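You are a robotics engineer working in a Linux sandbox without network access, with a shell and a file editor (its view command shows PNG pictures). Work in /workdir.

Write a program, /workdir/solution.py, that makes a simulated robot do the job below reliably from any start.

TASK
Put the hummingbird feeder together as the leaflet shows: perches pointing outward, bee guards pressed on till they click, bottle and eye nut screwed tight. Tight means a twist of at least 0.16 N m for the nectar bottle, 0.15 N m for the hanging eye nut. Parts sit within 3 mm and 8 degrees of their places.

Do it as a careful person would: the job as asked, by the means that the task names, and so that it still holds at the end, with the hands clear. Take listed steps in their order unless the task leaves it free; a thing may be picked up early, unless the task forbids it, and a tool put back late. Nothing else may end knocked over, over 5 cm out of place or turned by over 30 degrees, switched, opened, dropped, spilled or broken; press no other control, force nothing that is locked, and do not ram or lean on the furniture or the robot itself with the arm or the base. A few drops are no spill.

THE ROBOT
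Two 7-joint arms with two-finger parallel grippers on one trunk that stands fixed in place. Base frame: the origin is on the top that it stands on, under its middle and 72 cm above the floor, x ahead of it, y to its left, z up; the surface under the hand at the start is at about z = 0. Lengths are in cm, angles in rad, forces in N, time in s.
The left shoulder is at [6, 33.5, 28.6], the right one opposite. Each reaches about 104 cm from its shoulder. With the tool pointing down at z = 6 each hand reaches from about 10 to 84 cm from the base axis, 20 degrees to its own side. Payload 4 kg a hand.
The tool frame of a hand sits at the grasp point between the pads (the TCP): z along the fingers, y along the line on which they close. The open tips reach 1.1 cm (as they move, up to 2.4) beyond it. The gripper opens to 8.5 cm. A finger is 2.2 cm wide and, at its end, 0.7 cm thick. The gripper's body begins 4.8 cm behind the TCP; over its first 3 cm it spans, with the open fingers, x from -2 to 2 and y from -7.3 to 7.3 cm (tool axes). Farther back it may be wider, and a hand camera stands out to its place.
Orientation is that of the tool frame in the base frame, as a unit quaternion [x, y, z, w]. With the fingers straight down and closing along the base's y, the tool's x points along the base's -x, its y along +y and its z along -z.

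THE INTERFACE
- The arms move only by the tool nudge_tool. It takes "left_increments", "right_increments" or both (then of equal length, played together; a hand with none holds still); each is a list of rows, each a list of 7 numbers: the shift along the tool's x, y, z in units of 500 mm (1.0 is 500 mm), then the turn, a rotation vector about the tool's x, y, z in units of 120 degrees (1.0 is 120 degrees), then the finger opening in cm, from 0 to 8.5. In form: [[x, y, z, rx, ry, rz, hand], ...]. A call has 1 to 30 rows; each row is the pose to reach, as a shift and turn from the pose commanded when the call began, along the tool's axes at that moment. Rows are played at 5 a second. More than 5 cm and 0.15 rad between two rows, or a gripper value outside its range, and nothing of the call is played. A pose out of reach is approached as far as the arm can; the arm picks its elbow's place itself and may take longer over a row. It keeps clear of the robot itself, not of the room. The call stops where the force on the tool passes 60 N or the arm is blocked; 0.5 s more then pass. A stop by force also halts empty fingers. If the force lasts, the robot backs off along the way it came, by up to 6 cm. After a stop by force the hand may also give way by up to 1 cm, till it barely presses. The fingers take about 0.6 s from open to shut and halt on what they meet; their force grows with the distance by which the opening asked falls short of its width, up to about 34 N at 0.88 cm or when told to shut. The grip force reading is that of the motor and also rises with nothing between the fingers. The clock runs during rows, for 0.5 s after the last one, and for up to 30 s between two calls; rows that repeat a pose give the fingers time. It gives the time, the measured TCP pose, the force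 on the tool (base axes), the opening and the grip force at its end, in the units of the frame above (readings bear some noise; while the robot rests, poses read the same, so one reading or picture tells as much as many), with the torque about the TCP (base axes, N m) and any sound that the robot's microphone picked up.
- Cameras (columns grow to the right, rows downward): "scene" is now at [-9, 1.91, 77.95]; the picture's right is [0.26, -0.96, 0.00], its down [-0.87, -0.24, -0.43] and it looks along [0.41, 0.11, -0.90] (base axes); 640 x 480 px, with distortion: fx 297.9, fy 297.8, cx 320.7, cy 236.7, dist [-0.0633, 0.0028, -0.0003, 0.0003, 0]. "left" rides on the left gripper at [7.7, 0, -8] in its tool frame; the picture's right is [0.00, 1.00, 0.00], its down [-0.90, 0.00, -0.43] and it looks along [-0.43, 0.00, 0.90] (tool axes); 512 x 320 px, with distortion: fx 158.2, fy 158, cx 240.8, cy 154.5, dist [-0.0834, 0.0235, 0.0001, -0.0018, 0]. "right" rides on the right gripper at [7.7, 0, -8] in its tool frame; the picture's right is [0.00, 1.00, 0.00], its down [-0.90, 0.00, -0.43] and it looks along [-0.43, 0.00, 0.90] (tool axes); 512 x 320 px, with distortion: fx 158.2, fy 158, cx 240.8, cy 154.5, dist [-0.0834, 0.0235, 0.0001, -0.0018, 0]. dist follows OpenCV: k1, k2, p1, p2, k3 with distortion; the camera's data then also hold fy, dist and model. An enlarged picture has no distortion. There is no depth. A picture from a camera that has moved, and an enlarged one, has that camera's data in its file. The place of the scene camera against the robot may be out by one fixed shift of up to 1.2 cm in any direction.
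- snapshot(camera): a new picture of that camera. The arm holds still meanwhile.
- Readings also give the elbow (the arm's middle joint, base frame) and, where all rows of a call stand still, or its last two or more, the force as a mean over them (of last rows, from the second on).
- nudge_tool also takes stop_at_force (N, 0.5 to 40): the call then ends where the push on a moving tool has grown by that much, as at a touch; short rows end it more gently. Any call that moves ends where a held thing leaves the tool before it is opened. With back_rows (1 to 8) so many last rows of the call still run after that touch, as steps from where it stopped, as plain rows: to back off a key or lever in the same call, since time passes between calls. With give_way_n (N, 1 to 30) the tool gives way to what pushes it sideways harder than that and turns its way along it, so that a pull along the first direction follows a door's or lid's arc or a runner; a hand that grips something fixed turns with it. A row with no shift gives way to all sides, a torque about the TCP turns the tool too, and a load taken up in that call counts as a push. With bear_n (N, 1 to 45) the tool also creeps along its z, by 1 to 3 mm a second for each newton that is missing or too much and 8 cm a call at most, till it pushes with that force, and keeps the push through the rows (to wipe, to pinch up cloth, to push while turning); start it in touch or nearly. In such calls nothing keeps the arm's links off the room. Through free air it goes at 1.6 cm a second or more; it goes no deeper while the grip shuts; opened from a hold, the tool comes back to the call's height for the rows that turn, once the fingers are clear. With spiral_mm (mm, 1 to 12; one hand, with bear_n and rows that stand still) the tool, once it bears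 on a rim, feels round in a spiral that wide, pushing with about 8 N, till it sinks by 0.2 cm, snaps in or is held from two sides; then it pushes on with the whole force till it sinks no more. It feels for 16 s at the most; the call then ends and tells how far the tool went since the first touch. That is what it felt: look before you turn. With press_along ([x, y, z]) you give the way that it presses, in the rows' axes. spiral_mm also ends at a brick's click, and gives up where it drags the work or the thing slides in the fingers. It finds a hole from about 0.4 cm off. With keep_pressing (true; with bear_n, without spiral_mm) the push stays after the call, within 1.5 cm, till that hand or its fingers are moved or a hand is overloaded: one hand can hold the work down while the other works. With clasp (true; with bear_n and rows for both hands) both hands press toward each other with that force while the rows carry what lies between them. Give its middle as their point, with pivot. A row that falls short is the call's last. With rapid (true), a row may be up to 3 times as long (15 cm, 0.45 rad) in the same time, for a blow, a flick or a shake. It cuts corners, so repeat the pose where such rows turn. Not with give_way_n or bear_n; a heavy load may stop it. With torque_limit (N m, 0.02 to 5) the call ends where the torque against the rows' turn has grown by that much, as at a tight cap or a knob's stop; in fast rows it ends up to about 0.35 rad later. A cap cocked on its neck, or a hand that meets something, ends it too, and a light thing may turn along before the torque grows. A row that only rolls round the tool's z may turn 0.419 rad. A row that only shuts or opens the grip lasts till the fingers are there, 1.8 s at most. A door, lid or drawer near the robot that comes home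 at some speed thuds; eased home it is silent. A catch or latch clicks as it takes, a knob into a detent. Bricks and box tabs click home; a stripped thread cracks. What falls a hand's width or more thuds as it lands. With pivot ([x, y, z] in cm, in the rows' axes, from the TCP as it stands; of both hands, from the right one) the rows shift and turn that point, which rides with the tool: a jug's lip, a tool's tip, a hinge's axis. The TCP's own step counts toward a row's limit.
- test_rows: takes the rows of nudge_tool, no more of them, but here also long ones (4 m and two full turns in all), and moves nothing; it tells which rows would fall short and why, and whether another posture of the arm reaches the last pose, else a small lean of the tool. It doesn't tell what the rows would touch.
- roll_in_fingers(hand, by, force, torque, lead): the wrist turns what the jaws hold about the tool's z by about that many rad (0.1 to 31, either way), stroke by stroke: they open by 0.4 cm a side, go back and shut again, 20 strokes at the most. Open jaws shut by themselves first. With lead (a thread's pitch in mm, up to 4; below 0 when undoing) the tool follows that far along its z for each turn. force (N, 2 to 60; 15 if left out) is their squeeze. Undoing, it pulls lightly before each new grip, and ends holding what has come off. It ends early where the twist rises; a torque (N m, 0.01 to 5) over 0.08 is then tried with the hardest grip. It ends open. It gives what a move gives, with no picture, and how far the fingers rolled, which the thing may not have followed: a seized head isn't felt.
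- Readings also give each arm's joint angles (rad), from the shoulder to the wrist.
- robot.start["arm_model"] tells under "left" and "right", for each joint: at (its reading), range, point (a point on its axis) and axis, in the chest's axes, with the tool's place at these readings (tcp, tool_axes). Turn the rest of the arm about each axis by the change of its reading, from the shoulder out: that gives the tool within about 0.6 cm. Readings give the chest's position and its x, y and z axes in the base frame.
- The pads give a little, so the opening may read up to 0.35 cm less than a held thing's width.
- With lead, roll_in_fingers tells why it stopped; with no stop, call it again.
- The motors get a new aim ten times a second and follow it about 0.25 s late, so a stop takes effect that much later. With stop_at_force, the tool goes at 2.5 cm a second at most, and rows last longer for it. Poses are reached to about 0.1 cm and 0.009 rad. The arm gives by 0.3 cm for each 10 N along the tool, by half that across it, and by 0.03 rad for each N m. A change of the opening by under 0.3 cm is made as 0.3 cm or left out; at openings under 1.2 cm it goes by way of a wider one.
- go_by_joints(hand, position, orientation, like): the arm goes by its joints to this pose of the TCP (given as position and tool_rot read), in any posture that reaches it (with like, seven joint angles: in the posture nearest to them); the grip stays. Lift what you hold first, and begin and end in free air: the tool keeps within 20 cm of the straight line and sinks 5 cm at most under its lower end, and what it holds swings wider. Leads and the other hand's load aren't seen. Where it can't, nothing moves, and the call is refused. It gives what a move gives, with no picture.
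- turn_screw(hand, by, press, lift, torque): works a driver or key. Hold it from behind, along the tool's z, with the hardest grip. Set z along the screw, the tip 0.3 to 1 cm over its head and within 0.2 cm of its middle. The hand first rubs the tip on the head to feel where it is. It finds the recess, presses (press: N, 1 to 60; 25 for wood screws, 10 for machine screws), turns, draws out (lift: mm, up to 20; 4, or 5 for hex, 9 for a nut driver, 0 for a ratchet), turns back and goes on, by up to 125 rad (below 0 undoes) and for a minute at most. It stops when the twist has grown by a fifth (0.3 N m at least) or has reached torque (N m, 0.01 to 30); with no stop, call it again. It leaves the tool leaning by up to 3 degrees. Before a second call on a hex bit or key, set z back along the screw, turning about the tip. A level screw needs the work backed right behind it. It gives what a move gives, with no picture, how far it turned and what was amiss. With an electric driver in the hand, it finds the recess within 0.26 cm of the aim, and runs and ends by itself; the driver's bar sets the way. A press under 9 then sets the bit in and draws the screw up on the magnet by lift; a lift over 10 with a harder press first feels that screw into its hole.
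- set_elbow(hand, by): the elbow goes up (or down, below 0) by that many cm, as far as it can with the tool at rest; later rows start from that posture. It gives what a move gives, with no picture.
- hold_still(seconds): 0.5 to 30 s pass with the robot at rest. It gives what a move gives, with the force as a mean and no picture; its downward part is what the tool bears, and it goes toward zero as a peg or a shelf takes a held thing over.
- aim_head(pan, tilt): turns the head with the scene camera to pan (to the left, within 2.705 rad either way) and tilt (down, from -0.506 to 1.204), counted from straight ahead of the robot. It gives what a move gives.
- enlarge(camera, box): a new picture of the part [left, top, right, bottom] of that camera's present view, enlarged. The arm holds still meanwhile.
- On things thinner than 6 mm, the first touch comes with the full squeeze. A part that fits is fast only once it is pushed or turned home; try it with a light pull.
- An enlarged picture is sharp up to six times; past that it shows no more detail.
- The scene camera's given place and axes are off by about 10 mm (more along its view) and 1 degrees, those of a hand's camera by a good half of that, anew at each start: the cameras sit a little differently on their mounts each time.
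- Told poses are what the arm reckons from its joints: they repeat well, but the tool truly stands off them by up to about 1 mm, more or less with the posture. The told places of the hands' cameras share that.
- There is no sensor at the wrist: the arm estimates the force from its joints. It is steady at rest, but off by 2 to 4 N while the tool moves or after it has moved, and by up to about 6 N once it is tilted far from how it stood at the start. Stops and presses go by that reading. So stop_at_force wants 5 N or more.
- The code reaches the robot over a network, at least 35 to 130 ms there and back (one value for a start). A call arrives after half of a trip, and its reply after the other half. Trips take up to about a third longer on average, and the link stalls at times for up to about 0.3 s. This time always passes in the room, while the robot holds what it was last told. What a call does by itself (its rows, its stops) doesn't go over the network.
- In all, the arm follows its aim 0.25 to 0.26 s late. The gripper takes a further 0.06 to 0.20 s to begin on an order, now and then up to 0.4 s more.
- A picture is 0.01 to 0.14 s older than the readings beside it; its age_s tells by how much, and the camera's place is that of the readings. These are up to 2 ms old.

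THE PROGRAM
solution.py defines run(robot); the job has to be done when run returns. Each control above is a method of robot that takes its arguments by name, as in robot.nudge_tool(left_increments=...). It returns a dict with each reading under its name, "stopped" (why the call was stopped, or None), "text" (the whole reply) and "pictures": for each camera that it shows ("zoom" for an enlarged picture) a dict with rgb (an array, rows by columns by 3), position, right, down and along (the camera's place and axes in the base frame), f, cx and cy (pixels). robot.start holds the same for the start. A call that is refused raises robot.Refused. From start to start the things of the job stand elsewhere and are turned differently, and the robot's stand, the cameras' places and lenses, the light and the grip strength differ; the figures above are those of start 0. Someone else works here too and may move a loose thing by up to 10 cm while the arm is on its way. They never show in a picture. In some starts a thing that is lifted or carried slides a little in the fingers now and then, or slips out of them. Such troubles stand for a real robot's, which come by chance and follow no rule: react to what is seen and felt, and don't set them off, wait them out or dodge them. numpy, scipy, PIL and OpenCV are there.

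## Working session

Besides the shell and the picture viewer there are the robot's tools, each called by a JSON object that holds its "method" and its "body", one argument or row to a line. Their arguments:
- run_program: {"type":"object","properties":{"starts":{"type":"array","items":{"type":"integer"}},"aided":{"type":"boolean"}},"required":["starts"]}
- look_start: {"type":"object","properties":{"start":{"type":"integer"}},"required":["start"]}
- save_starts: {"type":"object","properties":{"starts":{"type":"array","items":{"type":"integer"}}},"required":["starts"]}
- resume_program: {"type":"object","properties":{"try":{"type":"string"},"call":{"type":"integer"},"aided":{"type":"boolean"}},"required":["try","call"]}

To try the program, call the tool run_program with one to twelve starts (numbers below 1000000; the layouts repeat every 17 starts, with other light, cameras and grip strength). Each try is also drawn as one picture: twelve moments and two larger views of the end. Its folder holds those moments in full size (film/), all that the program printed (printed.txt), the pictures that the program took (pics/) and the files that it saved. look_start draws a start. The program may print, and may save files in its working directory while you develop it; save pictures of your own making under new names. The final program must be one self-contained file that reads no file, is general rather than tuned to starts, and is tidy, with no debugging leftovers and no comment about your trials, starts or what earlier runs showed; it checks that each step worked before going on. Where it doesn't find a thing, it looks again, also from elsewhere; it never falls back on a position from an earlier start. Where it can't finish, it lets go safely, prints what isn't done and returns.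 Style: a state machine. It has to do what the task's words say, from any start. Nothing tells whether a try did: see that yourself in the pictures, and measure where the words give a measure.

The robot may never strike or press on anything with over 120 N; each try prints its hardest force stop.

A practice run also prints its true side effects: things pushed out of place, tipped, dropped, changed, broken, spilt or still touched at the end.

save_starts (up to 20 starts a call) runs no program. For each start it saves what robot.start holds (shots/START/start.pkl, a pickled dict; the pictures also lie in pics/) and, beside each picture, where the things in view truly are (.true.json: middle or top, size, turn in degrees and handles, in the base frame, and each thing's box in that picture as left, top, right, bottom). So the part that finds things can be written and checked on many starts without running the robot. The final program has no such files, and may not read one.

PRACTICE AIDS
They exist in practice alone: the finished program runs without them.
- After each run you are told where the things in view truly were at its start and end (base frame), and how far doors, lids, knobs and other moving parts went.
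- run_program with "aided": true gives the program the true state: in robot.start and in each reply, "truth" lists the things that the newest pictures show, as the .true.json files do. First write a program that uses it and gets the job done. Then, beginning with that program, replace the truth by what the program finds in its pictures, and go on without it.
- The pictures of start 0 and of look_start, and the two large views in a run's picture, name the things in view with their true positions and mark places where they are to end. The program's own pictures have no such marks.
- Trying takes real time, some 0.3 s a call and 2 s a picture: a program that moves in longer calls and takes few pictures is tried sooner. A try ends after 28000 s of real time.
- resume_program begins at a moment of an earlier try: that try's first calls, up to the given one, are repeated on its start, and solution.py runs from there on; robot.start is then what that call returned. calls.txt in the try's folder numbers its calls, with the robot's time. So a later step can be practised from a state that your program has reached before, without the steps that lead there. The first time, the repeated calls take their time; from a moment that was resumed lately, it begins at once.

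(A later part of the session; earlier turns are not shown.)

```bash
cd /workdir; sed -n 296,370p src/j_job.py; cat src/g_robot.py
```

```text
            return self.choose if self.tried("pick") > 20 else self.make_plan if there else self.look
        part.pose = part.kind.twin_near(part.pose, planned)
        tool = part.pose @ plan.grasp
        tips = moved_balls(tool, finger_balls(plan.width))
        tool = shift(Z * max(0.0, part.cloud[:, 2].min() + 0.1 - (tips[:, 2] - tips[:, 3]).min())) @ tool
        arm.line(tool @ shift(0, 0, -2.5))
        if arm.line(tool, 0.3, stop_at_force=9)["stopped"] or gap(arm.pose, tool)[0] > 0.3:
            arm.line(tool @ shift(0, 0, -BACK))
            raise Trouble(f"the fingers did not get to the {part.kind.name}")
        arm.grip(0)
        if not max(0.15, 0 if plan.rough else plan.width - 0.55) < arm.width < plan.width + 0.4:
            arm.grip(plan.pick.opening)
            arm.line(tool @ shift(0, 0, -BACK))
            raise Trouble(f"the grip on the {part.kind.name} is not as planned")
        self.world.things.remove(part)
        arm.take(part, inverse(arm.pose) @ part.pose)
        self.count["replan"] = 0
        arm.line(shift(Z * LIFT) @ arm.pose)
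        return self.carry

    def carry(self):
        """Takes the part to where it hovers near its goal, and checks the grip on it and the goal."""
        part, plan, arm = self.part, self.plan, self.plan.arm
        arm.check_load()
        self.pilot.go(arm, plan.place.raised)
        self.body.rest()
        arm.check_load()
        view = arm.photograph(carry(arm.pose @ arm.hold, part.solid.middle), part.solid.radius + 1)
        seen = arm.measure_load(view, self.world.all_but())
        if not plan.goal.step:
            return self.set_down
        if not seen or part.score < SURE and part.kind not in SEE_THROUGH and self.tried("unsure") < 2:
            self.count["replan"] += 3
            return self.replan
        stayed = self.sight_feeder(arm)
        change = gap(self.seat_near(plan.end) @ inverse(arm.hold), plan.place.tool)
        return self.insert if stayed and np.less(change, (0.7, 0.17)).all() else self.replan

    def replan(self):
        """Plans anew where to take the held part: to a seat if that is still the aim, else to a clear spot."""
        part, plan, arm = self.part, self.plan, self.plan.arm
        part.pose, grasp = plan.pick.tool @ arm.hold, inverse(arm.hold)
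        seats = [self.seat_goal()] if self.tried("replan") < 4 and plan.goal.step else []
        for goal in itertools.chain(seats, self.pilot.resting_places(arm, part)):
            place = self.pilot.placing(arm, part.kind, grasp, plan.width, goal, (), arm.q)
            if place and self.pilot.route(arm, arm.q, place.raised, arm.width, arm.cargo):
                self.plan = Plan(arm, grasp, plan.width, goal, plan.pick, place)
                return self.carry
        raise Trouble(f"there is no place for the {part.kind.name}")

    def set_down(self):
        """Lowers the part onto the table and lets go."""
        part, plan, arm = self.part, self.plan, self.plan.arm
        tool = part.kind.lowered(plan.end) @ inverse(arm.hold)
        if (gap(tool, plan.place.tool)[1] > 0.2
                or self.world.clearance(moved_balls(tool, hand_balls(arm.width)), self.body.trunk) < -0.05):
            tool = plan.place.tool
        hand = moved_balls(tool, hand_balls(arm.width))
        height = min(carry(tool @ arm.hold, part.solid.points)[:, 2].min(), (hand[:, 2] - hand[:, 3]).min())
        arm.line(shift(Z * (1.5 - height)) @ tool)
        arm.line(shift(Z * (-0.02 - height)) @ tool, 0.2, stop_at_force=7)
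        arm.release(plan.place.opening)
        part.pose, part.doubt, part.failures = part.kind.at_rest(part.pose)[0], 1.0, 0
        self.world.things.append(part)
        return self.choose

    def aim(self, seat):
        """Measures the held part and the opening below it in one picture; returns the tool's pose for the seat."""
        part, arm, world = self.part, self.plan.arm, self.world
        self.body.rest()
        mouth = seat[:3, 3] + Z * (self.step.entry - 0.5)
        view = arm.photograph(mouth + Z * 1.5, min(part.solid.radius + 2.5, 8))
        before = arm.hold
        if (not arm.measure_load(view, world.all_but())
                or np.greater(gap(part.kind.twin_near(arm.hold, before), before), (0.7, 0.17)).any()):


# ---------------------------------------------------------------- the robot

BACK = 5.0
GIVE = 0.03
PARK = np.array([0.0, -0.1, 0.0, 1.0, 0.0, 1.5, 0.0])


class Arm:
    """One arm, its camera and what it holds."""

    def __init__(self, name, body, start):
        self.name, self.body, self.eye = name, body, Eye()
        self.chain = Chain(start["arm_model"][name], frame(np.transpose(start["chest axes"]), start["chest position"]))
        self.column = column_balls(self.chain)
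        picture = start["pictures"][name]
        self.lens = np.array([[picture["f"], 0, picture["cx"]], [0, picture["fy"], picture["cy"]], [0, 0, 1]])
        self.distortion, self.size = np.array(picture["dist"], float), np.array(picture["rgb"].shape[1::-1])
        self.mount = inverse(self.pose) @ told_pose(picture)
        self.opening, self.load, self.hold, self.held_width = OPEN, None, None, 0.0
        self.home = PARK

    def read(self, key):
        return np.array(self.body.reading[f"{self.name}_{key}"], float)

    @property
    def q(self):
        return self.read("joint angles")

    @property
    def pose(self):
        return frame(Rotation.from_quat(self.read("tool_rot")).as_matrix(), self.read("position"))

    @property
    def width(self):
        return round(float(np.clip(self.read("grip_width"), 0, OPEN)), 1)

    @property
    def other(self):
        return self.body.arms[1 - self.body.arms.index(self)]

    @property
    def twist(self):
        """The torque against a clockwise turn about the upright."""
        return self.read("ft_torque")[2]

    @property
    def parked(self):
        return self.is_at(self.parking(self.q))

    def parking(self, q):
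        """The posture that has the arm out of the way, with the hand rolled as in another one."""
        return np.r_[self.home[:6], q[6]]

    def is_at(self, q):
        """Whether the arm stands in a posture, but for a little swivel."""
        points = self.chain.forward([self.q, q])[1]
        return norm(points[0] - points[1]).max() < 2.5 and np.abs(self.q - q)[3:].max() < 0.25

    def balls(self, q):
        tool, points, _ = self.chain.forward(q)
        return np.vstack([link_balls(points), moved_balls(tool, hand_balls(self.width))])

    def glide(self, poses, **options):
        """Moves the tool through poses; returns the last reply, which tells if it was stopped."""
        for first in range(0, len(poses), 30):
            local = inverse(self.pose) @ np.array(poses[first:first + 30])
            rows = np.column_stack([local[:, :3, 3] / 50, rotvec(local[:, :3, :3]) / (2 * PI / 3),
                                    np.full(len(local), self.opening)])
            reply = self.body.call("nudge_tool", **{self.name + "_increments": rows.tolist()}, **options)
            if reply["stopped"]:
                break
        return reply

    def line(self, target, step=1.5, **options):
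        return self.glide(between(self.pose, target, step), **options)

    def grip(self, opening):
        self.opening = float(np.clip(opening, 0, OPEN))
        self.glide([self.pose])

    def take(self, part, hold):
        """Notes a part as held, at a pose in the tool frame."""
        self.load, self.hold, self.held_width = part, hold, self.width

    @property
    def cargo(self):
        """The balls that stand for the load in the tool frame, in a list that is empty without a load."""
        return [moved_balls(self.hold, self.load.kind.balls)] if self.load else []

    @property
    def lost_load(self):
        return bool(self.load) and self.width < max(self.held_width - 0.35, 0.15)

    def check_load(self):
        if self.lost_load:
            raise Trouble(f"the {self.load.kind.name} slipped out of the fingers")

    def measure_load(self, view, others):
        """Finds out from a view how the load sits in the fingers; tells whether it was seen."""
        load = self.load
        tool, tried = load.pose @ inverse(self.hold), []
        view = view.around(load.middle, load.solid.radius + 1.5, 60 / load.solid.radius + 20)
        for swivel in (0, 0.3, -0.3, 0.6, -0.6, 0.9, -0.9):
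            trial = Thing(load.kind, tool @ turn_about(Y * swivel, Z * (tip_reach(self.width) - 0.4)) @ self.hold)
            trial.expect(HELD, tool[:3, :3])
            slide(view, trial, 0.8, others, level=False)
            if swivel or norm(trial.pose[:3, 3] - load.pose[:3, 3]) > 0.25:
                trial.expect(LOOSE, tool[:3, :3])
            fit([trial], [view], reaches_for(view, trial, 0.15), others)
            tried.append(trial)
            if trial.score > SURE:
                break
        best = max(tried, key=lambda trial: trial.score)
        if best.score > 0.38:
            load.pose, load.score, self.hold = best.pose, best.score, inverse(tool) @ best.pose
        return best.score > 0.38

    def bear(self, force, poses=(), **options):
        """Pushes straight down with a force, standing still or moving through poses."""
        return self.glide(poses or [self.pose] * 5, bear_n=force, press_along=(-self.pose[2, :3]).tolist(), **options)

    def ease(self):
        """Takes the push off the tool."""
        self.line(shift(Z * GIVE * max(self.read("contact_force")[2], 0)) @ self.pose)

    def orbit(self, axis, by, step=0.14):
        """Poses that turn the tool clockwise, seen from above, about an upright axis."""
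        return [turn_about(-Z * part, axis) @ self.pose for part in np.linspace(0, by, int(abs(by) / step) + 2)[1:]]

    def roll(self, by, step=0.4):
        """Poses that turn the tool about its own axis, clockwise as the hand sees it."""
        return [self.pose @ turn(Z * part) for part in np.linspace(0, by, int(abs(by) / step) + 2)[1:]]

    def rolled_since(self, pose):
        return (heading(inverse(pose) @ self.pose) + 0.5) % (2 * PI) - 0.5

    def release(self, opening):
        """Lets go of the load and backs off."""
        self.load.pose = self.pose @ self.hold
        self.load = None
        self.grip(opening)
        self.line(self.pose @ shift(0, 0, -BACK), 1.0)

    def swing_to(self, q):
        """Goes to a posture by the joints or, if the robot will not do that, along the same way with the tool."""
        tool = self.chain.forward(q)[0]
        try:
            return self.body.call("go_by_joints", hand=self.name, position=tool[:3, 3].tolist(),
                                  orientation=Rotation.from_matrix(tool[:3, :3]).as_quat().tolist(), like=q.tolist())
        except Trouble:
            return self.glide(self.chain.forward(np.linspace(self.q, q, int(np.abs(q - self.q).max() / 0.03) + 2))[0][1:])

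    def photograph(self, point, radius):
        """An enlarged view of the things within a radius of a point."""
        local = carry(inverse(self.pose @ self.mount @ self.eye.fix), point)
        pixel = cv2.projectPoints(local[None], np.zeros(3), np.zeros(3), self.lens, self.distortion)[0].ravel()
        half = np.clip(self.lens[0, 0] * radius / max(local[2], 1) / self.size[1], 1 / 12, 0.5) * self.size
        corner = np.clip(pixel - half, 0, self.size - 2 * half)
        picture = self.body.enlarge(self.name, np.r_[corner, corner + 2 * half])
        tool = told_pose(picture) @ inverse(self.mount)
        if self.load:
            self.load.pose = tool @ self.hold
        return View(picture, self.eye, [(solid, tool) for solid in hand_screens(self.width)],
                    np.vstack([self.body.trunk, self.other.balls(self.other.q)]))


class Body:
    """The link to the robot, with its latest readings."""

    def __init__(self, robot):
        self.robot, self.reading, self.eye = robot, dict(robot.start), Eye(1.3, 0.017)
        self.pan, self.clicks = robot.start["head pan, tilt"][0], 0
        self.arms = [Arm(name, self, robot.start) for name in HANDS]
        self.trunk = np.vstack([MAST, *(arm.column for arm in self.arms)])

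    def call(self, control, **arguments):
        try:
            reply = getattr(self.robot, control)(**arguments)
        except self.robot.Refused as refusal:
            raise Trouble(f"{control} was refused: {refusal}") from None
        self.reading.update(reply)
        self.clicks += any(sound in str(reply.get("heard")) for sound in ("snap", "click"))
        return reply

    def rest(self):
        self.call("hold_still", seconds=0.5)

    def enlarge(self, camera, box):
        return self.call("enlarge", camera=camera, box=[int(round(edge)) for edge in box])["pictures"]["zoom"]

    def overview(self, aside=0.0):
        """The scene camera's whole view, put together from enlarged parts."""
        self.call("aim_head", pan=float(self.pan + aside), tilt=1.15)
        tiles = [self.enlarge("scene", (left, top, left + 224, top + 168)) for top in (0, 156, 312) for left in (0, 208, 416)]
        return View(stitch(tiles), self.eye, balls=np.vstack([self.trunk, *(arm.balls(arm.q) for arm in self.arms)]))
```

```bash
cd /workdir; cat src/i_plan.py
```

```text
# ---------------------------------------------------------------- planning

LIFT, MARGIN = 6.0, 2.0
GAPS = (0.3, 0.55, 0.9)
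JOINT_WEIGHTS = np.array([1, 1, 1, 1, 1, 1, 0.35])


class Grasps:
    """Ways to hold a part, from records of a tool pose in its frame, a quality, a width, exactness and a family."""

    def __init__(self, records):
        self.tools, self.quality, self.widths, self.exact, self.families = map(np.array, zip(*records))
        slant = angle(carry(self.tools, [(7.7, 0, -8)])[:, 0], Z)
        self.blindness = np.maximum(np.abs(slant - 32 * DEG) - 15 * DEG, 0)
        marks = np.array([[(x, y * (width / 2 + 1.05), tip_reach(width)) for x in (-1.1, 1.1) for y in (-1, 1)]
                          + [(0, 0, -11.6), (-4, 0, -10.8), (8.4, 0, -9.6)] for width in self.widths])
        self.marks = np.float32(marks @ np.swapaxes(self.tools[:, :3, :3], 1, 2) + self.tools[:, None, :3, 3])

    def screen(self, chain, poses, floor, index):
        """For part poses and grasps: whether the arm may reach with the hand above a floor, and the tool's lean."""
        tools = self.tools[index]
        heights = np.float32(poses[:, 2, :3]) @ self.marks[index].reshape(-1, 3).T
        heights = (heights.reshape(len(poses), len(index), 7) - np.float32([0, 0, 0, 0, 4.6, 2.2, 2.5])).min(axis=2)
        reached = chain.within_reach(carry(poses, tools[:, :3, 3] - chain.hand * tools[:, :3, 2]))
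        lean = np.arccos(np.clip(-poses[:, 2, :3] @ tools[:, :3, 2].T, -1, 1))
        return reached & (heights + poses[:, 2, 3:] > floor + 0.16), lean


def clear_of(kind, tools, width):
    """Which tool poses, given in a part's frame, leave the opened hand clear of it."""
    balls = moved_balls(tools, hand_balls(round(width + 2 * GAPS[0], 1))).reshape(-1, 4)
    room = Thing(kind, np.eye(4)).distance(balls[:, :3], balls[:, 3] + 0.2) - balls[:, 3]
    return room.reshape(len(tools), -1).min(axis=1) > 0.1


@functools.lru_cache(None)
def proper_grasps(kind):
    """The grasps in which the pads cover the places of one of a kind's grips."""
    sides, depths = (values.reshape(-1, 1) for values in np.meshgrid(
        np.arange(-0.9, 1.0, 0.3), (-0.1, 0.15, 0.3, 0.45, 0.6, 0.8, 1.1, 1.5, 2.0)))
    records = []
    for family, (grip, roll) in enumerate(itertools.product(kind.grips, np.arange(36) * 10 * DEG)):
        across = unit(cross(grip.axis, Z if abs(grip.axis[2]) < 0.99 else X))
        centre = frame(np.column_stack([across, grip.axis, cross(across, grip.axis)]), grip.places.mean(axis=0))
        centre, tip = centre @ turn(Y * roll), tip_reach(grip.width)
        tools = centre @ np.array([shift(side, 0, depth - tip) for side, depth in np.hstack([sides, depths])])
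        places, cloud = carry(inverse(centre), grip.places), carry(inverse(centre), kind.solid.cloud)
        inside = np.minimum(1.1 - np.abs(places[:, 0] - sides), depths - places[:, 2])
        quality = (0.8 * ramp(inside, -0.1, 0.25) + 0.2 * ramp(inside, 0.25, 0.9)).mean(axis=1)
        wider = cloud[np.abs(cloud[:, 1]) > grip.width / 2 + 0.12]
        astray = ((np.abs(wider[:, 0] - sides) < 1.2) & (np.abs(wider[:, 2] - depths + 1.9) < 2)).any(axis=1)
        records += [(tools[k], quality[k], grip.width, grip.exact, family)
                    for k in np.flatnonzero(clear_of(kind, tools, grip.width) & ~astray & (quality > 0.3))]
    return Grasps(records)


def rough_grasps(part):
    """The grasps that close level on whatever of a part, as it lies, comes between the pads."""
    cloud, records = part.cloud, []
    tips = thinned(cloud, part.solid.radius / 3) * (1, 1, 0) + Z * (max(cloud[:, 2].min(), 0) + 0.17)
    attitudes = itertools.product(np.arange(24) * PI / 12, np.arange(-72, 73, 12) * DEG)
    for family, (azimuth, lean) in enumerate(attitudes):
        for tip, back in itertools.product(thinned(tips, part.solid.radius / 3), (0, 0.4)):
            tool = shift(tip + Z * 1.1 * abs(np.sin(lean))) @ pointing(azimuth, lean) @ shift(0, 0, -back)
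            x, y, z = carry(inverse(tool), cloud).T
            margin = np.minimum(1.1 - np.abs(x), -z)[(np.abs(x) < 1.2) & (np.abs(z + 1.9) < 2)]
            y = y[(np.abs(x) < 1.2) & (np.abs(z + 1.9) < 2)]
            if len(y) and 0.4 < np.ptp(y) < OPEN - 2:
                width = round(np.ptp(y), 1)
                grip = min(margin[y < y.min() + 0.1].max(), margin[y > y.max() - 0.1].max())
                tool = inverse(part.pose) @ tool @ shift(0, y.min() + width / 2, -tip_reach(width))
                if grip > 0.1 and clear_of(part.kind, tool[None], width)[0]:
                    records.append((tool, min(grip / 0.6, 1.0), width, False, family))
    return Grasps(records)


class Goal:
    """Poses, any of which would do for a part; with `step`, they are seats on the feeder."""

    def __init__(self, poses, step=None, costs=0.0):
        self.poses, self.step, self.costs = np.array(poses), step, costs + np.zeros(len(poses))
        self.floor = self.poses[0, 2, 3] if step else 0.0
        self.lean = step.lean if step else PI / 2

    def way_up(self, tool, kind):
        """The corners of the way from the tool's pose at the goal to where it hovers before."""
        if not self.step:
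            return [shift(Z * LIFT) @ tool]
        above = shift(Z * (self.step.entry + 3)) @ tool
        return [above, shift(1.5 * Z - unit(tool[:3, 0] * (1, 1, 0)) * min(kind.girth + 1, 8)) @ above]


class Visit:
    """A call of the hand at a tool pose, with its postures backed off empty and raised with the part."""

    def __init__(self, tool, opening, backed, raised):
        self.tool, self.opening, self.backed, self.raised = tool, opening, backed, raised


class Plan:
    """How an arm takes a part to a goal. In a rough grasp the part may turn as the fingers shut."""

    def __init__(self, arm, grasp, width, goal, pick, place, rough=False):
        self.arm, self.grasp, self.width, self.rough = arm, grasp, width, rough
        self.goal, self.pick, self.place = goal, pick, place
        self.end = place.tool @ inverse(grasp)


def effort(chain, q, reference):
    """The cost of postures: the way there, and how awkward they are."""
    way, wrist = np.abs(q - reference) * JOINT_WEIGHTS, q[..., 5]
    return (way.max(axis=-1) + way.mean(axis=-1) + np.abs(q[..., 2]) + 0.3 * np.abs(q[..., 4])
            + 1.0 * (wrist * reference[5] < 0) + 1.2 * (wrist < 0) + 3 * np.maximum(0.3 - np.abs(wrist), 0)
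            + 4 * np.maximum(0.3 - chain.slack(q), 0))


def legs(a, b):
    """The corners of a joint move, in which the wrist passes through straight while the other joints rest."""
    if a[5] * b[5] >= 0:
        return [a, b]
    straight = a + (b - a) * a[5] / (a[5] - b[5])
    return [a, *(np.r_[straight[:5], np.clip(end[5], -0.3, 0.3), straight[6]] for end in (a, b)), b]


class Pilot:
    """Plans the arms' motions among the things, and moves them through free air."""

    def __init__(self, body, world):
        self.body, self.world, self.random = body, world, np.random.default_rng(0)
        self.misses = 0

    def room(self, arm, q, opening, load=(), skip=(), limit=0.5, other=None, floor=1.0):
        """The clearance of an arm's postures; `load` holds balls in the tool frame."""
        tools, points, _ = arm.chain.forward(q)
        hand = moved_balls(tools, np.vstack([hand_balls(round(opening, 1)), *load]))
        links, mate = link_balls(points), arm.other.balls(arm.other.home if other is None else other)
        upper = links[:, :7]
        folded = norm(hand[:, :, None, :3] - upper[:, None, :, :3]) - hand[:, :, None, 3] - upper[:, None, :, 3]
        lower = np.hstack([hand, links[:, 7:]])
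        sheets = [(sheet.distance(links[..., :3], 10 + limit) - links[..., 3]).min(axis=1) - 2.5
                  for sheet in self.world.of(LEAFLET)]
        return np.min([self.world.clearance(lower, np.vstack([self.body.trunk, mate]), skip, limit, floor),
                       self.world.clearance(upper, np.vstack([MAST, arm.other.column, mate]), skip, limit),
                       folded.min(axis=(1, 2)), *sheets], axis=0)

    def choose_homes(self):
        """Turns the arms' parking postures away from the wall as far as needed."""
        for arm in self.body.arms:
            homes = PARK + np.outer((0, 0.15, -0.15, 0.3, -0.3, 0.45, -0.45), np.eye(7)[0])
            rooms = [self.room(arm, home + np.outer(np.arange(-2, 4), np.eye(7)[6]), OPEN, limit=MARGIN).min() for home in homes]
            arm.home = homes[np.argmax(rooms)]

    def escapes(self, arm, q):
        """A posture, and some others above and behind it."""
        tool, result = arm.chain.forward(q)[0], [q]
        for height, back in ((7, 0), (0, 12), (14, 5), (30, 0)):
            path, able = arm.chain.follow(q, between(tool, shift(Z * height) @ tool @ shift(0, 0, -back), 3.5))
            result.append(path[-1] if able else q - np.eye(7)[1] * (height + back / 3) / 70)
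        return result

    def detours(self, arm, start, goal):
        """Postures by way of which the arm might get round obstacles, and what each costs extra."""
        folded = [PARK, (0, -0.5, 0, 1.9, 0, 1.5, 0), (0, -0.75, 0, 2.2, 0, 1.1, 0), (0, -0.8, 0, 1.5, 0, 1.5, 0)]
        scatter = np.random.default_rng(self.misses).normal(0, 0.4, (24, 7))
        shapes = np.vstack([folded, (start + goal) / 4 + PARK / 2 + scatter])
        q = np.repeat(shapes, 3, axis=0)
        q[:, [0, 6]] = np.tile(np.linspace(start, goal, 3)[:, [0, 6]], (len(shapes), 1))
        able = (arm.chain.slack(q) > 0.1) & (np.abs(q[:, 5]) > 0.3)
        return q[able], (np.arange(len(q)) >= 3 * len(folded))[able] * 1.5

    def route(self, arm, start, goal, opening, load=(), skip=(), other=None):
        """A short list of postures that leads to a goal by straight and free joint moves, if there is any."""
        def room(q):
            return self.room(arm, q, opening, load, skip, MARGIN + 0.1, other, floor=0.28)

        def free(q):
            away = cdist(arm.chain.forward(q)[0][:, :3, 3], tips)
            need = (np.maximum(tight, 0) - 0.25 + 0.13 * np.maximum(away - 4, 0)
                    + np.minimum(tight + 0.5 * np.maximum(away - 2, 0), 0))
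            return room(q) >= np.minimum(need.min(axis=1), MARGIN)

        @functools.lru_cache(None)
        def passable(first, second):
            corners = legs(nodes[first], nodes[second])
            q = np.vstack([np.linspace(a, b, int(np.abs(b - a).max() / 0.025) + 2) for a, b in zip(corners, corners[1:])])
            return free(q[::8]).all() and free(q).all()

        ends = np.array([start, goal])
        tight, tips = room(ends), arm.chain.forward(ends)[0][:, :3, 3]
        far, extra = self.detours(arm, start, goal)
        able = free(far)
        nodes = np.vstack([*self.escapes(arm, start), *self.escapes(arm, goal), far[able]])
        extra = np.r_[np.zeros(10), extra[able]] + bool(load) * arm.chain.forward(nodes)[0][:, 2, 3] / 60
        costs = 0.3 + (np.abs(nodes[:, None] - nodes) * JOINT_WEIGHTS).max(axis=-1) + (nodes[:, None, 5] * nodes[:, 5] < 0) + extra
        for _ in range(250):
            chain, before = [5], dijkstra(costs, indices=0, return_predecessors=True)[1]
            while chain[0] > 0:
                chain.insert(0, before[chain[0]])
            if chain[0] < 0:
                break
            blocked = next((pair for pair in zip(chain, chain[1:]) if not passable(*pair)), None)
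            if not blocked:
                return [start] + [q for a, b in zip(chain, chain[1:]) for q in legs(nodes[a], nodes[b])[1:]]
            costs[blocked] = costs[blocked[::-1]] = np.inf
        return None

    def pieces(self, arm, a, b):
        """Splits a joint move until the tool keeps near the straight line of each piece."""
        tips = arm.chain.forward(np.linspace(a, b, 9))[0][:, :3, 3]
        if norm(tips - np.linspace(tips[0], tips[-1], 9)).max() < 13 and tips[:, 2].min() > tips[[0, -1], 2].min() - 3:
            return [b]
        return self.pieces(arm, a, (a + b) / 2) + self.pieces(arm, (a + b) / 2, b)

    def travel(self, arm, goal):
        """Takes an arm to a posture; tells whether there was a way."""
        for _ in range(3):
            route = self.route(arm, arm.q, goal, arm.width, arm.cargo, other=arm.other.q)
            if route is None:
                break
            for q in [q for a, b in zip(route, route[1:]) for q in self.pieces(arm, a, b)]:
                stopped = np.abs(arm.q - q).max() > 0.005 and arm.swing_to(q)["stopped"]
                if stopped or arm.lost_load:
                    raise Trouble(f"the {arm.name} arm was stopped on its way: {stopped}")
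                if not arm.is_at(q):
                    break
            else:
                return True
        return np.less(gap(arm.pose, arm.chain.forward(goal)[0]), (0.6, 0.05)).all()

    def reach(self, arm, goal):
        """Takes an arm to a posture, by way of its parking place if need be."""
        if not (self.travel(arm, goal) or self.travel(arm, arm.parking(goal)) and self.travel(arm, goal)):
            self.misses += 1
            raise Trouble(f"the {arm.name} arm finds no way to its goal")

    def park(self, arm):
        if not arm.parked:
            self.reach(arm, arm.parking(arm.q))

    def go(self, arm, goal):
        self.park(arm.other)
        self.reach(arm, goal)

    def face(self, arm, point, earlier=(), besides=()):
        """Takes a hand's camera to a good view of a point, unlike the earlier camera poses; tells if it did."""
        self.park(arm.other)
        sight = np.array([-np.sin(12 * DEG), 0, np.cos(12 * DEG)])
        choices = list(itertools.product((24, 31, 40, 52), np.arange(12) * PI / 6, np.array([-62, -48, -35, -12, 10, 30]) * DEG))
        tools = np.array([shift(point) @ pointing(azimuth, lean) @ shift(-distance * sight - arm.mount[:3, 3])
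                          for distance, azimuth, lean in choices])
        distance, _, lean = np.transpose(choices)
        cameras = tools @ arm.mount
        cost = (distance - 24) / 8 + np.abs(np.abs(lean + 12 * DEG) - 23 * DEG) * 2
        for camera in earlier:
            cost += 2 * np.exp(-(angle(cameras[:, :3, 0], camera[:3, 0]) / 1.2) ** 2)
            cost += 2 * np.exp(-(angle(cameras[:, :3, 3] - point, camera[:3, 3] - point) / 0.4) ** 2)
        line = point + unit(cameras[:, None, :3, 3] - point) * np.r_[2.5:10:1.0, 10:24:2.0][:, None]
        blocked = self.world.clearance(np.pad(line, ((0, 0), (0, 0), (0, 1)), constant_values=0.5), self.body.trunk, besides) < 0
        index, q = arm.chain.postures(tools, (0.0, 0.6, -0.6))
        order = np.argsort((cost + 5 * blocked)[index] + 0.6 * effort(arm.chain, q, arm.q))
        free = (k for batch in np.array_split(order, len(order) // 20 + 1) if len(batch)
                for k in batch[self.room(arm, q[batch], arm.width, arm.cargo, limit=3) > 2.5])
        return any(self.travel(arm, q[k]) for k in itertools.islice(free, 6))

    def leeway(self, arm, q, axis, opening, skip):
        """How far the tool can turn from a posture about an upright axis: counter-clockwise and clockwise."""
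        tool, spans = arm.chain.forward(q)[0], []
        for way in (Z, -Z):
            path = arm.chain.follow(q, [turn_about(way * a, axis) @ tool for a in np.arange(1, 36) * 0.15])[0]
            free = (self.room(arm, path, opening, skip=skip) > -0.05) & (arm.chain.slack(path) > 0.03) & (np.abs(path[:, 6]) < 2.75)
            spans.append(0.15 * np.cumprod(free).sum())
        return spans

    def stand_over(self, arms, tools, opening, skip, rise, turning=0.0):
        """Takes a hand to a height over one of the tool poses, with room for turning; returns the arm and that pose."""
        for arm in arms:
            index, q = arm.chain.postures(tools, (0.0, 0.45, -0.45))
            raised, able = arm.chain.follow(q, [shift(Z * rise * share) @ np.array(tools)[index] for share in (0.3, 0.6, 1)])
            for k in np.argsort(effort(arm.chain, q, arm.q) + 0.5 * bool(turning) * arm.chain.sense[6] * q[:, 6])[:12]:
                if (able[k] and self.room(arm, np.vstack([q[k], raised[:, k]]), opening, skip=skip).min() > -0.05
                        and (not turning or sum(self.leeway(arm, q[k], tools[0][:3, 3], opening, skip)) > turning)):
                    arm.grip(opening)
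                    self.go(arm, raised[-1, k])
                    return arm, tools[index[k]]
        raise Trouble("no hand can stand over the feeder")

    def widest_gaps(self, tools, widths, skip):
        """For each tool pose the widest free gap between pad and part, or 0 if there is none."""
        gaps, index = np.zeros(len(tools)), np.arange(len(tools))
        for gap in GAPS:
            if len(index):
                balls = np.array([moved_balls(tools[k], hand_balls(round(widths[k] + 2 * gap, 1))) for k in index])
                index = index[self.world.clearance(balls, self.body.trunk, skip, 0.1) > 0]
                gaps[index] = gap
        return gaps

    def visit(self, arm, tool, width, gap, load, way_up, skip, reference):
        """The best visit to a tool pose, if there is any."""
        chain, opening = arm.chain, max(width + 2 * gap, 1.3)
        q = chain.postures([tool])[1]
        if not len(q):
            return None
        backed, able = chain.follow(q, between(tool, tool @ shift(0, 0, -BACK), 1.25))
        raised, fit_to = chain.follow(q, [pose for a, b in zip([tool, *way_up], way_up) for pose in between(a, b, 1.25)])
        for k in np.argsort(effort(chain, q, reference)):
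            if (able[k] and fit_to[k] and self.room(arm, np.vstack([q[k], backed[:, k]]), opening, skip=skip).min() > -0.05
                    and self.room(arm, raised[:, k], width, skip=skip).min() > -0.05
                    and self.room(arm, raised[-3:, k], width, [load], skip).min() > 0):
                return Visit(tool, opening, backed[-1, k], raised[-1, k])
        return None

    def placing(self, arm, kind, grasp, width, goal, skip, reference):
        """The best visit that takes a part in a given grasp to a goal, if there is any."""
        tools = goal.poses @ grasp
        lean = angle(tools[:, :3, 2], -Z)
        able = (lean < goal.lean) & arm.chain.within_reach(tools[:, :3, 3] - arm.chain.hand * tools[:, :3, 2])
        able &= moved_balls(tools, finger_balls(width))[..., 2].min(axis=1) > goal.floor + 0.45
        cost = 0.6 * lean ** 3 + goal.costs + 0.03 * angle(tools[:, :3, 0], arm.chain.forward(reference)[0][:3, 0])
        tools = tools[able][np.argsort(cost[able])[:32]]
        gaps, load = self.widest_gaps(tools, np.full(len(tools), width), skip), moved_balls(inverse(grasp), kind.balls)
        visits = (self.visit(arm, tools[k], width, gaps[k], load, goal.way_up(tools[k], kind), skip, reference)
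                  for k in np.flatnonzero(gaps)[:5])
        return next(filter(None, visits), None)

    def transfer(self, arm, part, goal, skip=(), rough=None):
        """A plan for an arm to take a part to a goal with one proper grasp, or one of some rough ones, if there is any."""
        kind, start, skip = part.kind, part.pose, (part, *skip)
        rolls = not rough and kind.period < FIFTH and abs(start[2, 2]) < 0.95
        grasps, spin = rough or proper_grasps(kind), turn(Z * np.arctan2(start[2, 1], start[2, 0]) * rolls)
        index = np.flatnonzero(grasps.exact | (goal.step is None))
        able, lean = grasps.screen(arm.chain, (start @ spin)[None], max(part.cloud[:, 2].min(), -0.05), index)
        index = index[able[0]]
        score = grasps.quality[index] + 0.1 * grasps.exact[index] - 0.1 * lean[able] - 0.4 * lean[able] ** 3
        score -= grasps.blindness[index] * bool(goal.step)
        able, lean = grasps.screen(arm.chain, goal.poses @ spin, goal.floor, index)
        picks = start @ spin @ grasps.tools[index]
        score += np.where(able & (lean < goal.lean), -0.1 * lean - 0.6 * lean ** 3 - goal.costs[:, None], -np.inf).max(axis=0)
        score -= 0.02 * angle(picks[:, :3, 0], arm.pose[:3, 0])
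        widths, families, failures = grasps.widths[index], grasps.families[index], collections.Counter()
        score += self.random.uniform(0, min(0.02 + 0.12 * part.failures, 0.6), grasps.families.max() + 1)[families]
        order = np.argsort(-score)[:min(np.isfinite(score).sum(), 3000)]
        for batch in np.array_split(order, len(order) // 150 + 1):
            gaps = self.widest_gaps(picks[batch], widths[batch], skip)
            for k, gap in sorted(zip(batch, gaps), key=lambda pair: -score[pair[0]] - 0.3 * pair[1]):
                if not gap or failures[families[k]] >= 10 or len(failures) > 40 or failures["route"] > 5:
                    continue
                grasp = spin @ grasps.tools[index[k]]
                load = moved_balls(inverse(grasp), kind.balls)
                pick = self.visit(arm, picks[k], widths[k], gap, load, [shift(Z * LIFT) @ picks[k]], skip, arm.q)
                place = pick and self.placing(arm, kind, grasp, widths[k], goal, skip, pick.raised)
                if (place and self.route(arm, arm.parking(pick.backed), pick.backed, pick.opening, skip=skip[1:])
                        and self.route(arm, pick.raised, place.raised, widths[k], [load], skip)):
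                    return Plan(arm, grasp, widths[k], goal, pick, place, bool(rough))
                failures[families[k]] += 10 if place else 2 if pick else 5
                failures["route"] += bool(place)
        return None

    def in_the_way(self, plan, part):
        """The loose things that a plan would touch."""
        balls = np.vstack([moved_balls(visit.tool @ shift(0, 0, -back), hand_balls(round(visit.opening, 1)))
                           for visit in (plan.pick, plan.place) for back in (0, BACK)]
                          + [moved_balls(plan.end, part.kind.balls)])
        return [thing for thing in self.world.loose if thing is not part
                and (thing.distance(balls[:, :3], balls[:, 3] + 1) - balls[:, 3]).min() < thing.doubt]

    def clear_spots(self, arm, part, count=2):
        """Places on the table with room all round, where this arm and, if possible, the other one can work."""
        spots = grid((35, 0), 66, 3)
        spots = spots[on_table(self.world.table, spots, 10) & (norm(spots - self.world.basin.middle) > 19 + part.solid.radius)]
        balls = np.column_stack([spots[:, :2], np.full(len(spots), 13.0), np.zeros(len(spots))])
        room = np.min([ball_room(balls, self.body.trunk, 20) - 5]
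                      + [thing.distance(spots, 20.0) - 6 * (thing.kind is LEAFLET) for thing in self.world.all_but(part)]
                      + [norm(spots - spot) + 1 for _, spot in self.world.hints], axis=0) - part.solid.radius
        strain = [np.maximum(np.abs(norm(spots[:, :2] - one.chain.shoulder[:2]) - 50) - 10, 0) for one in (arm, arm.other)]
        cost = (0.3 * strain[0] + 0.1 * strain[1] + 0.03 * norm(spots - self.world.basin.middle)
                + 0.5 * np.maximum(10 - room, 0) + 50 * (room < 2.5) + self.random.uniform(0, 0.5, len(spots)))
        chosen = []
        for _ in range(count):
            chosen.append(spots[cost.argmin()])
            cost[norm(spots - chosen[-1]) < 9] = np.inf
        return chosen

    def resting_places(self, arm, part):
        """Goals that lay a part in a clear spot: in its handiest rest, tipped from that more and more, or as it is.

        Turning it over brings the hand's camera underneath, so that it has to be let go a little higher.
        """
        kind, spots = part.kind, self.clear_spots(arm, part)
        over = [(kind.drops[-1], (2.7, 3.4))] if kind.drops and part.pose[2, 2] < -0.5 else []
        for lies, heights in (*((lies, (0, 0.7)) for lies in kind.drops), *over, ([kind.at_rest(part.pose)[0]], (0, 0.7))):
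            lies = [kind.lowered(shift(-carry(lie, kind.solid.middle)) @ lie) for lie in lies]
            poses = [shift(spot) @ turn(Z * yaw) @ lie for spot in spots for yaw in np.arange(8) * PI / 4 for lie in lies]
            yield Goal([shift(Z * height) @ pose for height in heights for pose in poses], costs=np.repeat([0, 0.35], len(poses)))

    def set_aside(self, arms, part, skip=(), rough=False):
        """A plan that lays a part in a clear spot, the handiest way up that can be had."""
        goals, grasps = [list(self.resting_places(arm, part)) for arm in arms], rough and rough_grasps(part)
        tries = [(arm, goal) for rank in list(zip(*goals))[-1 if rough else 0:] for arm, goal in zip(arms, rank)]
        return next(filter(None, (self.transfer(arm, part, goal, skip, grasps) for arm, goal in tries)), None)
```

```bash
cd /workdir; for s in 63 64 69 77 71 74 75; do echo == $s; awk '/ screw $/{c++} c>=1' runs/016_start$s/log.txt | grep -n 'screw\|stroke\|twist\|thread\|TROUB\|release at' | tail -n 22 | cut -c1-150; done
```

```text
== 63
4:     815 stroke 3.13/3.14 turned 7.2 z 2.54 tcp [48.82  7.4  14.82] q7 1.28 idle -0.07 w 5.5 False
5:     820 stroke 3.14/3.15 turned 10.3 z 2.39 tcp [48.91  7.41 14.72] q7 1.28 idle 0.08 w 5.5 False
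6:     825 stroke 3.15/3.15 turned 13.5 z 2.24 tcp [48.88  7.48 14.57] q7 1.32 idle -0.03 w 5.5 False
7:     830 stroke 3.14/3.14 turned 16.6 z 2.09 tcp [49.02  7.53 14.46] q7 1.30 idle -0.01 w 5.5 False
9:     841 twist 0.52
10:     842 stroke 2.48/3.14 turned 19.1 z 1.98 tcp [49.41  6.95 14.31] q7 0.75 idle 0.01 w 5.5 True
29:    release at [ 0.22 -0.19 -0.05]
60:    thread True 4.50 [0.09 0.04 0.78] [22.07, 22.07, 22.02, 21.97, 21.98]
61:    release at [0.09 0.04 0.78]
65:[241] #927 t=1695 cpu=379 w=4329 screw 
67:     937 stroke 2.01/2.02 turned 6.5 z 18.08 tcp [49.74  6.94 22.32] q7 1.42 idle 0.00 w 0.5 False
68:     942 stroke 3.15/3.15 turned 9.7 z 18.01 tcp [49.67  6.99 21.86] q7 1.51 idle 0.16 w 0.5 False
69:     947 stroke 3.14/3.15 turned 12.8 z 17.93 tcp [49.69  7.04 21.81] q7 1.49 idle 0.01 w 0.5 False
70:     952 stroke 3.15/3.15 turned 15.9 z 17.86 tcp [49.63  6.97 21.76] q7 1.51 idle -0.03 w 0.5 False
71:     957 stroke 3.14/3.15 turned 19.1 z 17.78 tcp [49.63  7.02 21.69] q7 1.53 idle 0.11 w 0.5 False
72:     962 stroke 3.15/3.15 turned 22.2 z 17.71 tcp [49.64  7.02 21.63] q7 1.52 idle 0.14 w 0.5 False
73:     967 stroke 3.14/3.14 turned 25.4 z 17.63 tcp [49.63  6.97 21.58] q7 1.53 idle 0.06 w 0.5 False
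74:     972 stroke 3.14/3.14 turned 28.5 z 17.56 tcp [49.68  7.01 21.51] q7 1.51 idle 0.10 w 0.5 False
75:     977 stroke 3.14/3.14 turned 31.7 z 17.48 tcp [49.66  7.01 21.46] q7 1.52 idle 0.03 w 0.5 False
76:     982 stroke 3.14/3.15 turned 34.8 z 17.41 tcp [49.69  7.02 21.4 ] q7 1.51 idle -0.01 w 0.5 False
78:     992 twist 0.28
79:     993 stroke 3.30/3.15 turned 38.1 z 17.33 tcp [49.81  6.88 21.31] q7 1.66 idle 0.10 w 0.5 True
== 64
8:     845 twist 0.41
9:     846 stroke 2.43/3.14 turned 19.1 z 1.98 tcp [48.8  -5.54 14.3 ] q7 -0.77 idle -0.06 w 5.5 True
30:    release at [ 0.08  0.11 -0.07]
53:TROUBLE the eye nut slipped out of the fingers
97:TROUBLE the eye nut slipped out of the fingers
107:TROUBLE the eye nut slipped out of the fingers
122:    thread True 4.51 [0.05 0.04 0.72] [22.13, 22.13, 22.08, 22.03, 22.03]
123:    release at [0.05 0.04 0.72]
127:[270] #1010 t=1939 cpu=456 w=4839 screw 
129:     1020 stroke 1.72/1.72 turned 6.2 z 18.06 tcp [48.63 -5.18 22.26] q7 -1.42 idle -0.10 w 0.5 False
130:     1025 stroke 3.14/3.14 turned 9.4 z 17.98 tcp [48.65 -5.17 21.93] q7 -1.51 idle -0.07 w 0.5 False
131:     1030 stroke 3.14/3.14 turned 12.5 z 17.91 tcp [48.66 -5.15 21.82] q7 -1.51 idle -0.14 w 0.5 False
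132:     1035 stroke 3.15/3.15 turned 15.7 z 17.83 tcp [48.62 -5.07 21.81] q7 -1.51 idle -0.08 w 0.5 False
133:     1040 stroke 3.15/3.14 turned 18.8 z 17.76 tcp [48.62 -5.17 21.75] q7 -1.51 idle -0.21 w 0.5 False
134:     1045 stroke 3.13/3.14 turned 21.9 z 17.69 tcp [48.62 -5.14 21.64] q7 -1.50 idle -0.09 w 0.5 False
135:     1050 stroke 3.15/3.15 turned 25.1 z 17.61 tcp [48.64 -5.18 21.62] q7 -1.50 idle -0.09 w 0.5 False
136:     1055 stroke 3.14/3.14 turned 28.2 z 17.53 tcp [48.67 -5.22 21.54] q7 -1.50 idle -0.22 w 0.5 False
137:     1060 stroke 3.14/3.14 turned 31.4 z 17.46 tcp [48.72 -5.25 21.46] q7 -1.50 idle -0.09 w 0.5 False
138:     1065 stroke 3.14/3.14 turned 34.5 z 17.38 tcp [48.68 -5.17 21.41] q7 -1.50 idle -0.11 w 0.5 False
139:     1071 stroke 3.14/3.15 turned 37.6 z 17.31 tcp [48.64 -5.16 21.33] q7 -1.50 idle -0.15 w 0.5 False
141:     1079 twist 0.36
142:     1080 stroke 0.65/3.15 turned 38.3 z 17.29 tcp [48.77 -5.06 21.33] q7 0.69 idle -0.07 w 0.5 True
== 69
7:     775 stroke 3.14/3.14 turned 16.8 z 2.08 tcp [28.51 17.97 14.31] q7 -1.33 idle 0.16 w 5.5 False
9:     786 twist 0.55
10:     787 stroke 2.29/3.14 turned 19.1 z 1.98 tcp [28.56 18.41 13.94] q7 -0.63 idle 0.20 w 5.5 True
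28:    release at [-0.07 -0.12 -0.03]
50:TROUBLE the left arm was stopped on its way: stopped in row 21 (left hand): the held thing left the tool; the commanded pose is now the measured on
93:TROUBLE the right arm was stopped on its way: stopped (right hand): the held thing left the tool; the commanded pose is now the measured one
123:    thread True 4.50 [ 0.01 -0.05  0.77] [22.08, 22.08, 22.02, 21.97, 21.97]
124:    release at [ 0.01 -0.05  0.77]
128:[252] #964 t=1917 cpu=408 w=5034 screw 
130:     974 stroke 1.87/1.87 turned 6.4 z 18.08 tcp [28.52 18.29 22.09] q7 -1.45 idle 0.14 w 0.5 False
131:     979 stroke 3.14/3.15 turned 9.5 z 18.01 tcp [28.5  18.28 21.86] q7 -1.52 idle 0.08 w 0.5 False
132:     984 stroke 3.15/3.15 turned 12.7 z 17.93 tcp [28.46 18.26 21.79] q7 -1.56 idle 0.13 w 0.5 False
133:     989 stroke 3.13/3.14 turned 15.8 z 17.86 tcp [28.41 18.22 21.73] q7 -1.57 idle 0.09 w 0.5 False
134:     994 stroke 3.14/3.15 turned 18.9 z 17.78 tcp [28.49 18.23 21.68] q7 -1.58 idle 0.12 w 0.5 False
135:     999 stroke 3.15/3.15 turned 22.1 z 17.71 tcp [28.44 18.25 21.62] q7 -1.59 idle 0.01 w 0.5 False
136:     1004 stroke 3.14/3.14 turned 25.2 z 17.63 tcp [28.39 18.32 21.57] q7 -1.59 idle 0.25 w 0.5 False
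137:     1009 stroke 3.14/3.15 turned 28.4 z 17.56 tcp [28.44 18.31 21.5 ] q7 -1.60 idle 0.11 w 0.5 False
138:     1014 stroke 3.14/3.15 turned 31.5 z 17.48 tcp [28.42 18.35 21.43] q7 -1.61 idle 0.14 w 0.5 False
139:     1019 stroke 3.14/3.15 turned 34.6 z 17.41 tcp [28.4  18.28 21.37] q7 -1.61 idle 0.08 w 0.5 False
140:     1025 stroke 2.99/3.15 turned 37.6 z 17.34 tcp [28.45 18.21 21.31] q7 -1.49 idle 0.21 w 0.5 False
142:     1033 twist 0.41
143:     1034 stroke 0.40/3.30 turned 38.0 z 17.33 tcp [28.53 18.32 21.3 ] q7 0.93 idle 0.07 w 0.5 True
== 77
10:     903 stroke 2.29/3.14 turned 19.1 z 2.01 tcp [51.88  6.77 14.08] q7 -0.73 idle 0.08 w 5.6 True
31:    release at [-0.1  -0.16 -0.15]
63:    thread True 4.50 [ 0.19 -0.36  0.82] [22.21, 22.15, 22.11, 22.04, 22.04]
64:    release at [ 0.19 -0.36  0.82]
68:[252] #994 t=1909 cpu=363 w=5140 screw 
70:     1004 stroke 1.87/1.87 turned 6.4 z 18.08 tcp [52.11  6.34 22.3 ] q7 1.40 idle 0.13 w 0.5 False
71:     1009 stroke 3.14/3.14 turned 9.5 z 18.00 tcp [52.35  6.47 21.87] q7 1.52 idle 0.36 w 0.5 False
72:     1014 stroke 3.14/3.15 turned 12.6 z 17.93 tcp [52.35  6.55 21.81] q7 1.50 idle 0.29 w 0.5 False
74:     1022 twist 0.09
75:     1024 stroke 3.14/3.15 turned 15.8 z 17.85 tcp [52.36  6.42 21.71] q7 1.51 idle 0.05 w 0.5 False
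76:     1029 stroke 3.14/3.14 turned 18.9 z 17.78 tcp [52.32  6.41 21.65] q7 1.50 idle 0.12 w 0.5 False
77:     1037 twist 0.08
78:     1038 stroke 3.32/3.14 turned 22.3 z 17.70 tcp [52.35  6.41 21.57] q7 1.66 idle 0.28 w 0.5 False
79:     1043 stroke 2.96/2.97 turned 25.2 z 17.63 tcp [52.33  6.52 21.51] q7 1.55 idle 0.22 w 0.5 False
80:     1048 stroke 3.14/3.15 turned 28.4 z 17.55 tcp [52.42  6.54 21.48] q7 1.53 idle 0.21 w 0.5 False
81:     1053 stroke 3.14/3.15 turned 31.5 z 17.48 tcp [52.47  6.54 21.43] q7 1.50 idle 0.28 w 0.5 False
83:     1061 twist -0.01
84:     1063 stroke 3.15/3.15 turned 34.6 z 17.40 tcp [52.56  6.49 21.34] q7 1.53 idle 0.09 w 0.5 False
85:     1072 twist 0.16
86:     1073 stroke 3.16/3.14 turned 37.8 z 17.33 tcp [52.55  6.48 21.28] q7 1.53 idle 0.18 w 0.5 False
88:     1081 twist 0.50
89:     1082 stroke 0.24/3.12 turned 38.0 z 17.32 tcp [52.68  6.27 21.3 ] q7 -0.98 idle 0.26 w 0.5 True
== 71
1:[225] #826 t=1512 cpu=344 w=3360 screw 
3:     837 stroke 4.19/4.20 turned 4.2 z 2.71 tcp [55.15  2.4  15.55] q7 1.07 idle 0.09 w 5.6 False
4:     842 stroke 3.15/3.15 turned 7.3 z 2.56 tcp [54.96  2.37 14.59] q7 1.27 idle 0.04 w 5.6 False
5:     847 stroke 3.14/3.14 turned 10.5 z 2.41 tcp [54.93  2.38 14.52] q7 1.33 idle 0.08 w 5.6 False
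6:     852 stroke 3.14/3.14 turned 13.6 z 2.26 tcp [54.96  2.38 14.29] q7 1.33 idle 0.09 w 5.6 False
7:     857 stroke 3.14/3.14 turned 16.8 z 2.11 tcp [54.97  2.33 14.01] q7 1.33 idle 0.10 w 5.6 False
9:     868 twist 0.58
10:     869 stroke 2.26/3.14 turned 19.0 z 2.01 tcp [55.26  2.01 14.02] q7 0.58 idle 0.05 w 5.6 True
31:    release at [ 0.08 -0.12  0.02]
62:    thread True 4.49 [0.21 0.32 0.73] [22.17, 22.15, 22.1, 22.08, 22.08]
63:    release at [0.21 0.32 0.73]
67:[248] #960 t=1814 cpu=387 w=4654 screw 
69:     970 stroke 1.95/1.95 turned 6.4 z 18.09 tcp [56.15  2.13 22.36] q7 -1.40 idle -0.14 w 0.5 False
70:     975 stroke 3.14/3.14 turned 9.6 z 18.02 tcp [56.13  2.36 21.92] q7 -1.59 idle -0.17 w 0.5 False
71:TROUBLE the eye nut could not be screwed tight
76:[251] #982 t=1869 cpu=393 w=4951 screw 
78:     992 stroke 3.29/3.30 turned 12.9 z 17.94 tcp [56.2   2.36 22.05] q7 -1.48 idle 0.02 w 0.5 False
80:     1000 twist 0.16
81:     1002 stroke 3.14/3.14 turned 16.0 z 17.86 tcp [56.42  2.47 21.82] q7 -1.63 idle -0.31 w 0.5 False
82:     1007 stroke 3.14/3.14 turned 19.2 z 17.79 tcp [56.45  2.6  21.78] q7 -1.77 idle -0.17 w 0.5 False
83:TROUBLE the eye nut could not be screwed tight
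== 74
11:     731 stroke 2.40/3.14 turned 19.2 z 1.99 tcp [27.69 20.84 13.58] q7 -0.78 idle -0.02 w 5.6 True
29:    release at [ 0.03  0.08 -0.12]
45:TROUBLE the grip on the eye nut is not as planned
72:    thread True 4.50 [0.01 0.06 0.69] [22.12, 22.12, 22.07, 21.99, 21.99]
73:    release at [0.01 0.06 0.69]
77:[215] #834 t=1679 cpu=378 w=4123 screw 
79:     844 stroke 1.87/1.87 turned 6.4 z 18.08 tcp [27.35 21.   21.94] q7 -1.44 idle -0.02 w 0.5 False
80:     849 stroke 3.14/3.14 turned 9.5 z 18.00 tcp [27.27 21.06 21.86] q7 -1.50 idle -0.22 w 0.5 False
81:TROUBLE the eye nut could not be screwed tight
86:[218] #856 t=1734 cpu=384 w=4465 screw 
88:     866 stroke 3.22/3.22 turned 12.7 z 17.90 tcp [27.27 20.96 21.79] q7 -1.42 idle -0.04 w 0.5 False
89:     871 stroke 3.14/3.14 turned 15.9 z 17.82 tcp [27.25 20.98 21.75] q7 -1.57 idle -0.20 w 0.5 False
90:TROUBLE the eye nut could not be screwed tight
95:[221] #878 t=1784 cpu=391 w=4755 screw 
96:     887 stroke 3.15/3.15 turned 19.0 z 17.75 tcp [27.26 20.99 21.79] q7 -1.42 idle -0.13 w 0.5 False
97:     892 stroke 3.13/3.14 turned 22.2 z 17.67 tcp [27.23 21.05 21.6 ] q7 -1.56 idle -0.17 w 0.5 False
98:TROUBLE the eye nut could not be screwed tight
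103:[224] #899 t=1830 cpu=395 w=4995 screw 
105:     909 stroke 3.15/3.15 turned 22.4 z 17.70 tcp [27.21 21.04 21.63] q7 -1.42 idle -0.06 w 0.5 False
106:     914 stroke 3.14/3.14 turned 25.6 z 17.62 tcp [27.24 21.15 21.48] q7 -1.56 idle -0.24 w 0.5 False
107:     919 stroke 3.14/3.15 turned 28.7 z 17.55 tcp [27.2  21.11 21.44] q7 -1.67 idle -0.12 w 0.5 False
108:TROUBLE the eye nut could not be screwed tight
== 75
8:     773 stroke 3.15/3.14 turned 13.5 z 2.31 tcp [36.08 21.44 15.06] q7 1.74 idle 0.04 w 5.5 False
9:     778 stroke 3.13/3.14 turned 16.6 z 2.16 tcp [36.03 21.42 14.9 ] q7 1.72 idle 0.12 w 5.5 False
10:     789 twist 0.47
11:     790 stroke 2.50/3.14 turned 19.1 z 2.05 tcp [36.11 21.42 14.88] q7 1.19 idle 0.04 w 5.5 True
30:    release at [-0.08 -0.13 -0.02]
64:    thread True 4.50 [-0.21  0.18  0.86] [22.08, 22.07, 22.0, 21.99, 21.99]
65:    release at [-0.21  0.18  0.86]
69:[232] #884 t=1795 cpu=382 w=4660 screw 
71:     894 stroke 1.79/1.80 turned 6.3 z 18.08 tcp [36.03 21.89 22.28] q7 -1.46 idle 0.18 w 0.5 False
72:TROUBLE the eye nut could not be screwed tight
77:[235] #901 t=1834 cpu=389 w=4818 screw 
79:     911 stroke 3.22/3.22 turned 9.5 z 17.99 tcp [36.06 21.98 22.13] q7 -1.47 idle 0.28 w 0.5 False
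80:TROUBLE the eye nut could not be screwed tight
85:[238] #918 t=1870 cpu=395 w=4968 screw 
86:     927 stroke 3.15/3.15 turned 12.7 z 17.93 tcp [35.85 22.04 22.12] q7 -1.49 idle 0.18 w 0.5 False
87:TROUBLE the eye nut could not be screwed tight
92:[241] #934 t=1903 cpu=399 w=5103 screw 
94:     944 stroke 3.07/3.07 turned 15.7 z 17.87 tcp [35.88 22.07 21.99] q7 -1.44 idle 0.09 w 0.5 False
95:TROUBLE the eye nut could not be screwed tight
100:[244] #951 t=1939 cpu=404 w=5259 screw 
102:     961 stroke 3.22/3.22 turned 18.9 z 17.78 tcp [35.83 22.16 21.89] q7 -1.49 idle 0.16 w 0.5 False
103:TROUBLE the eye nut could not be screwed tight
```

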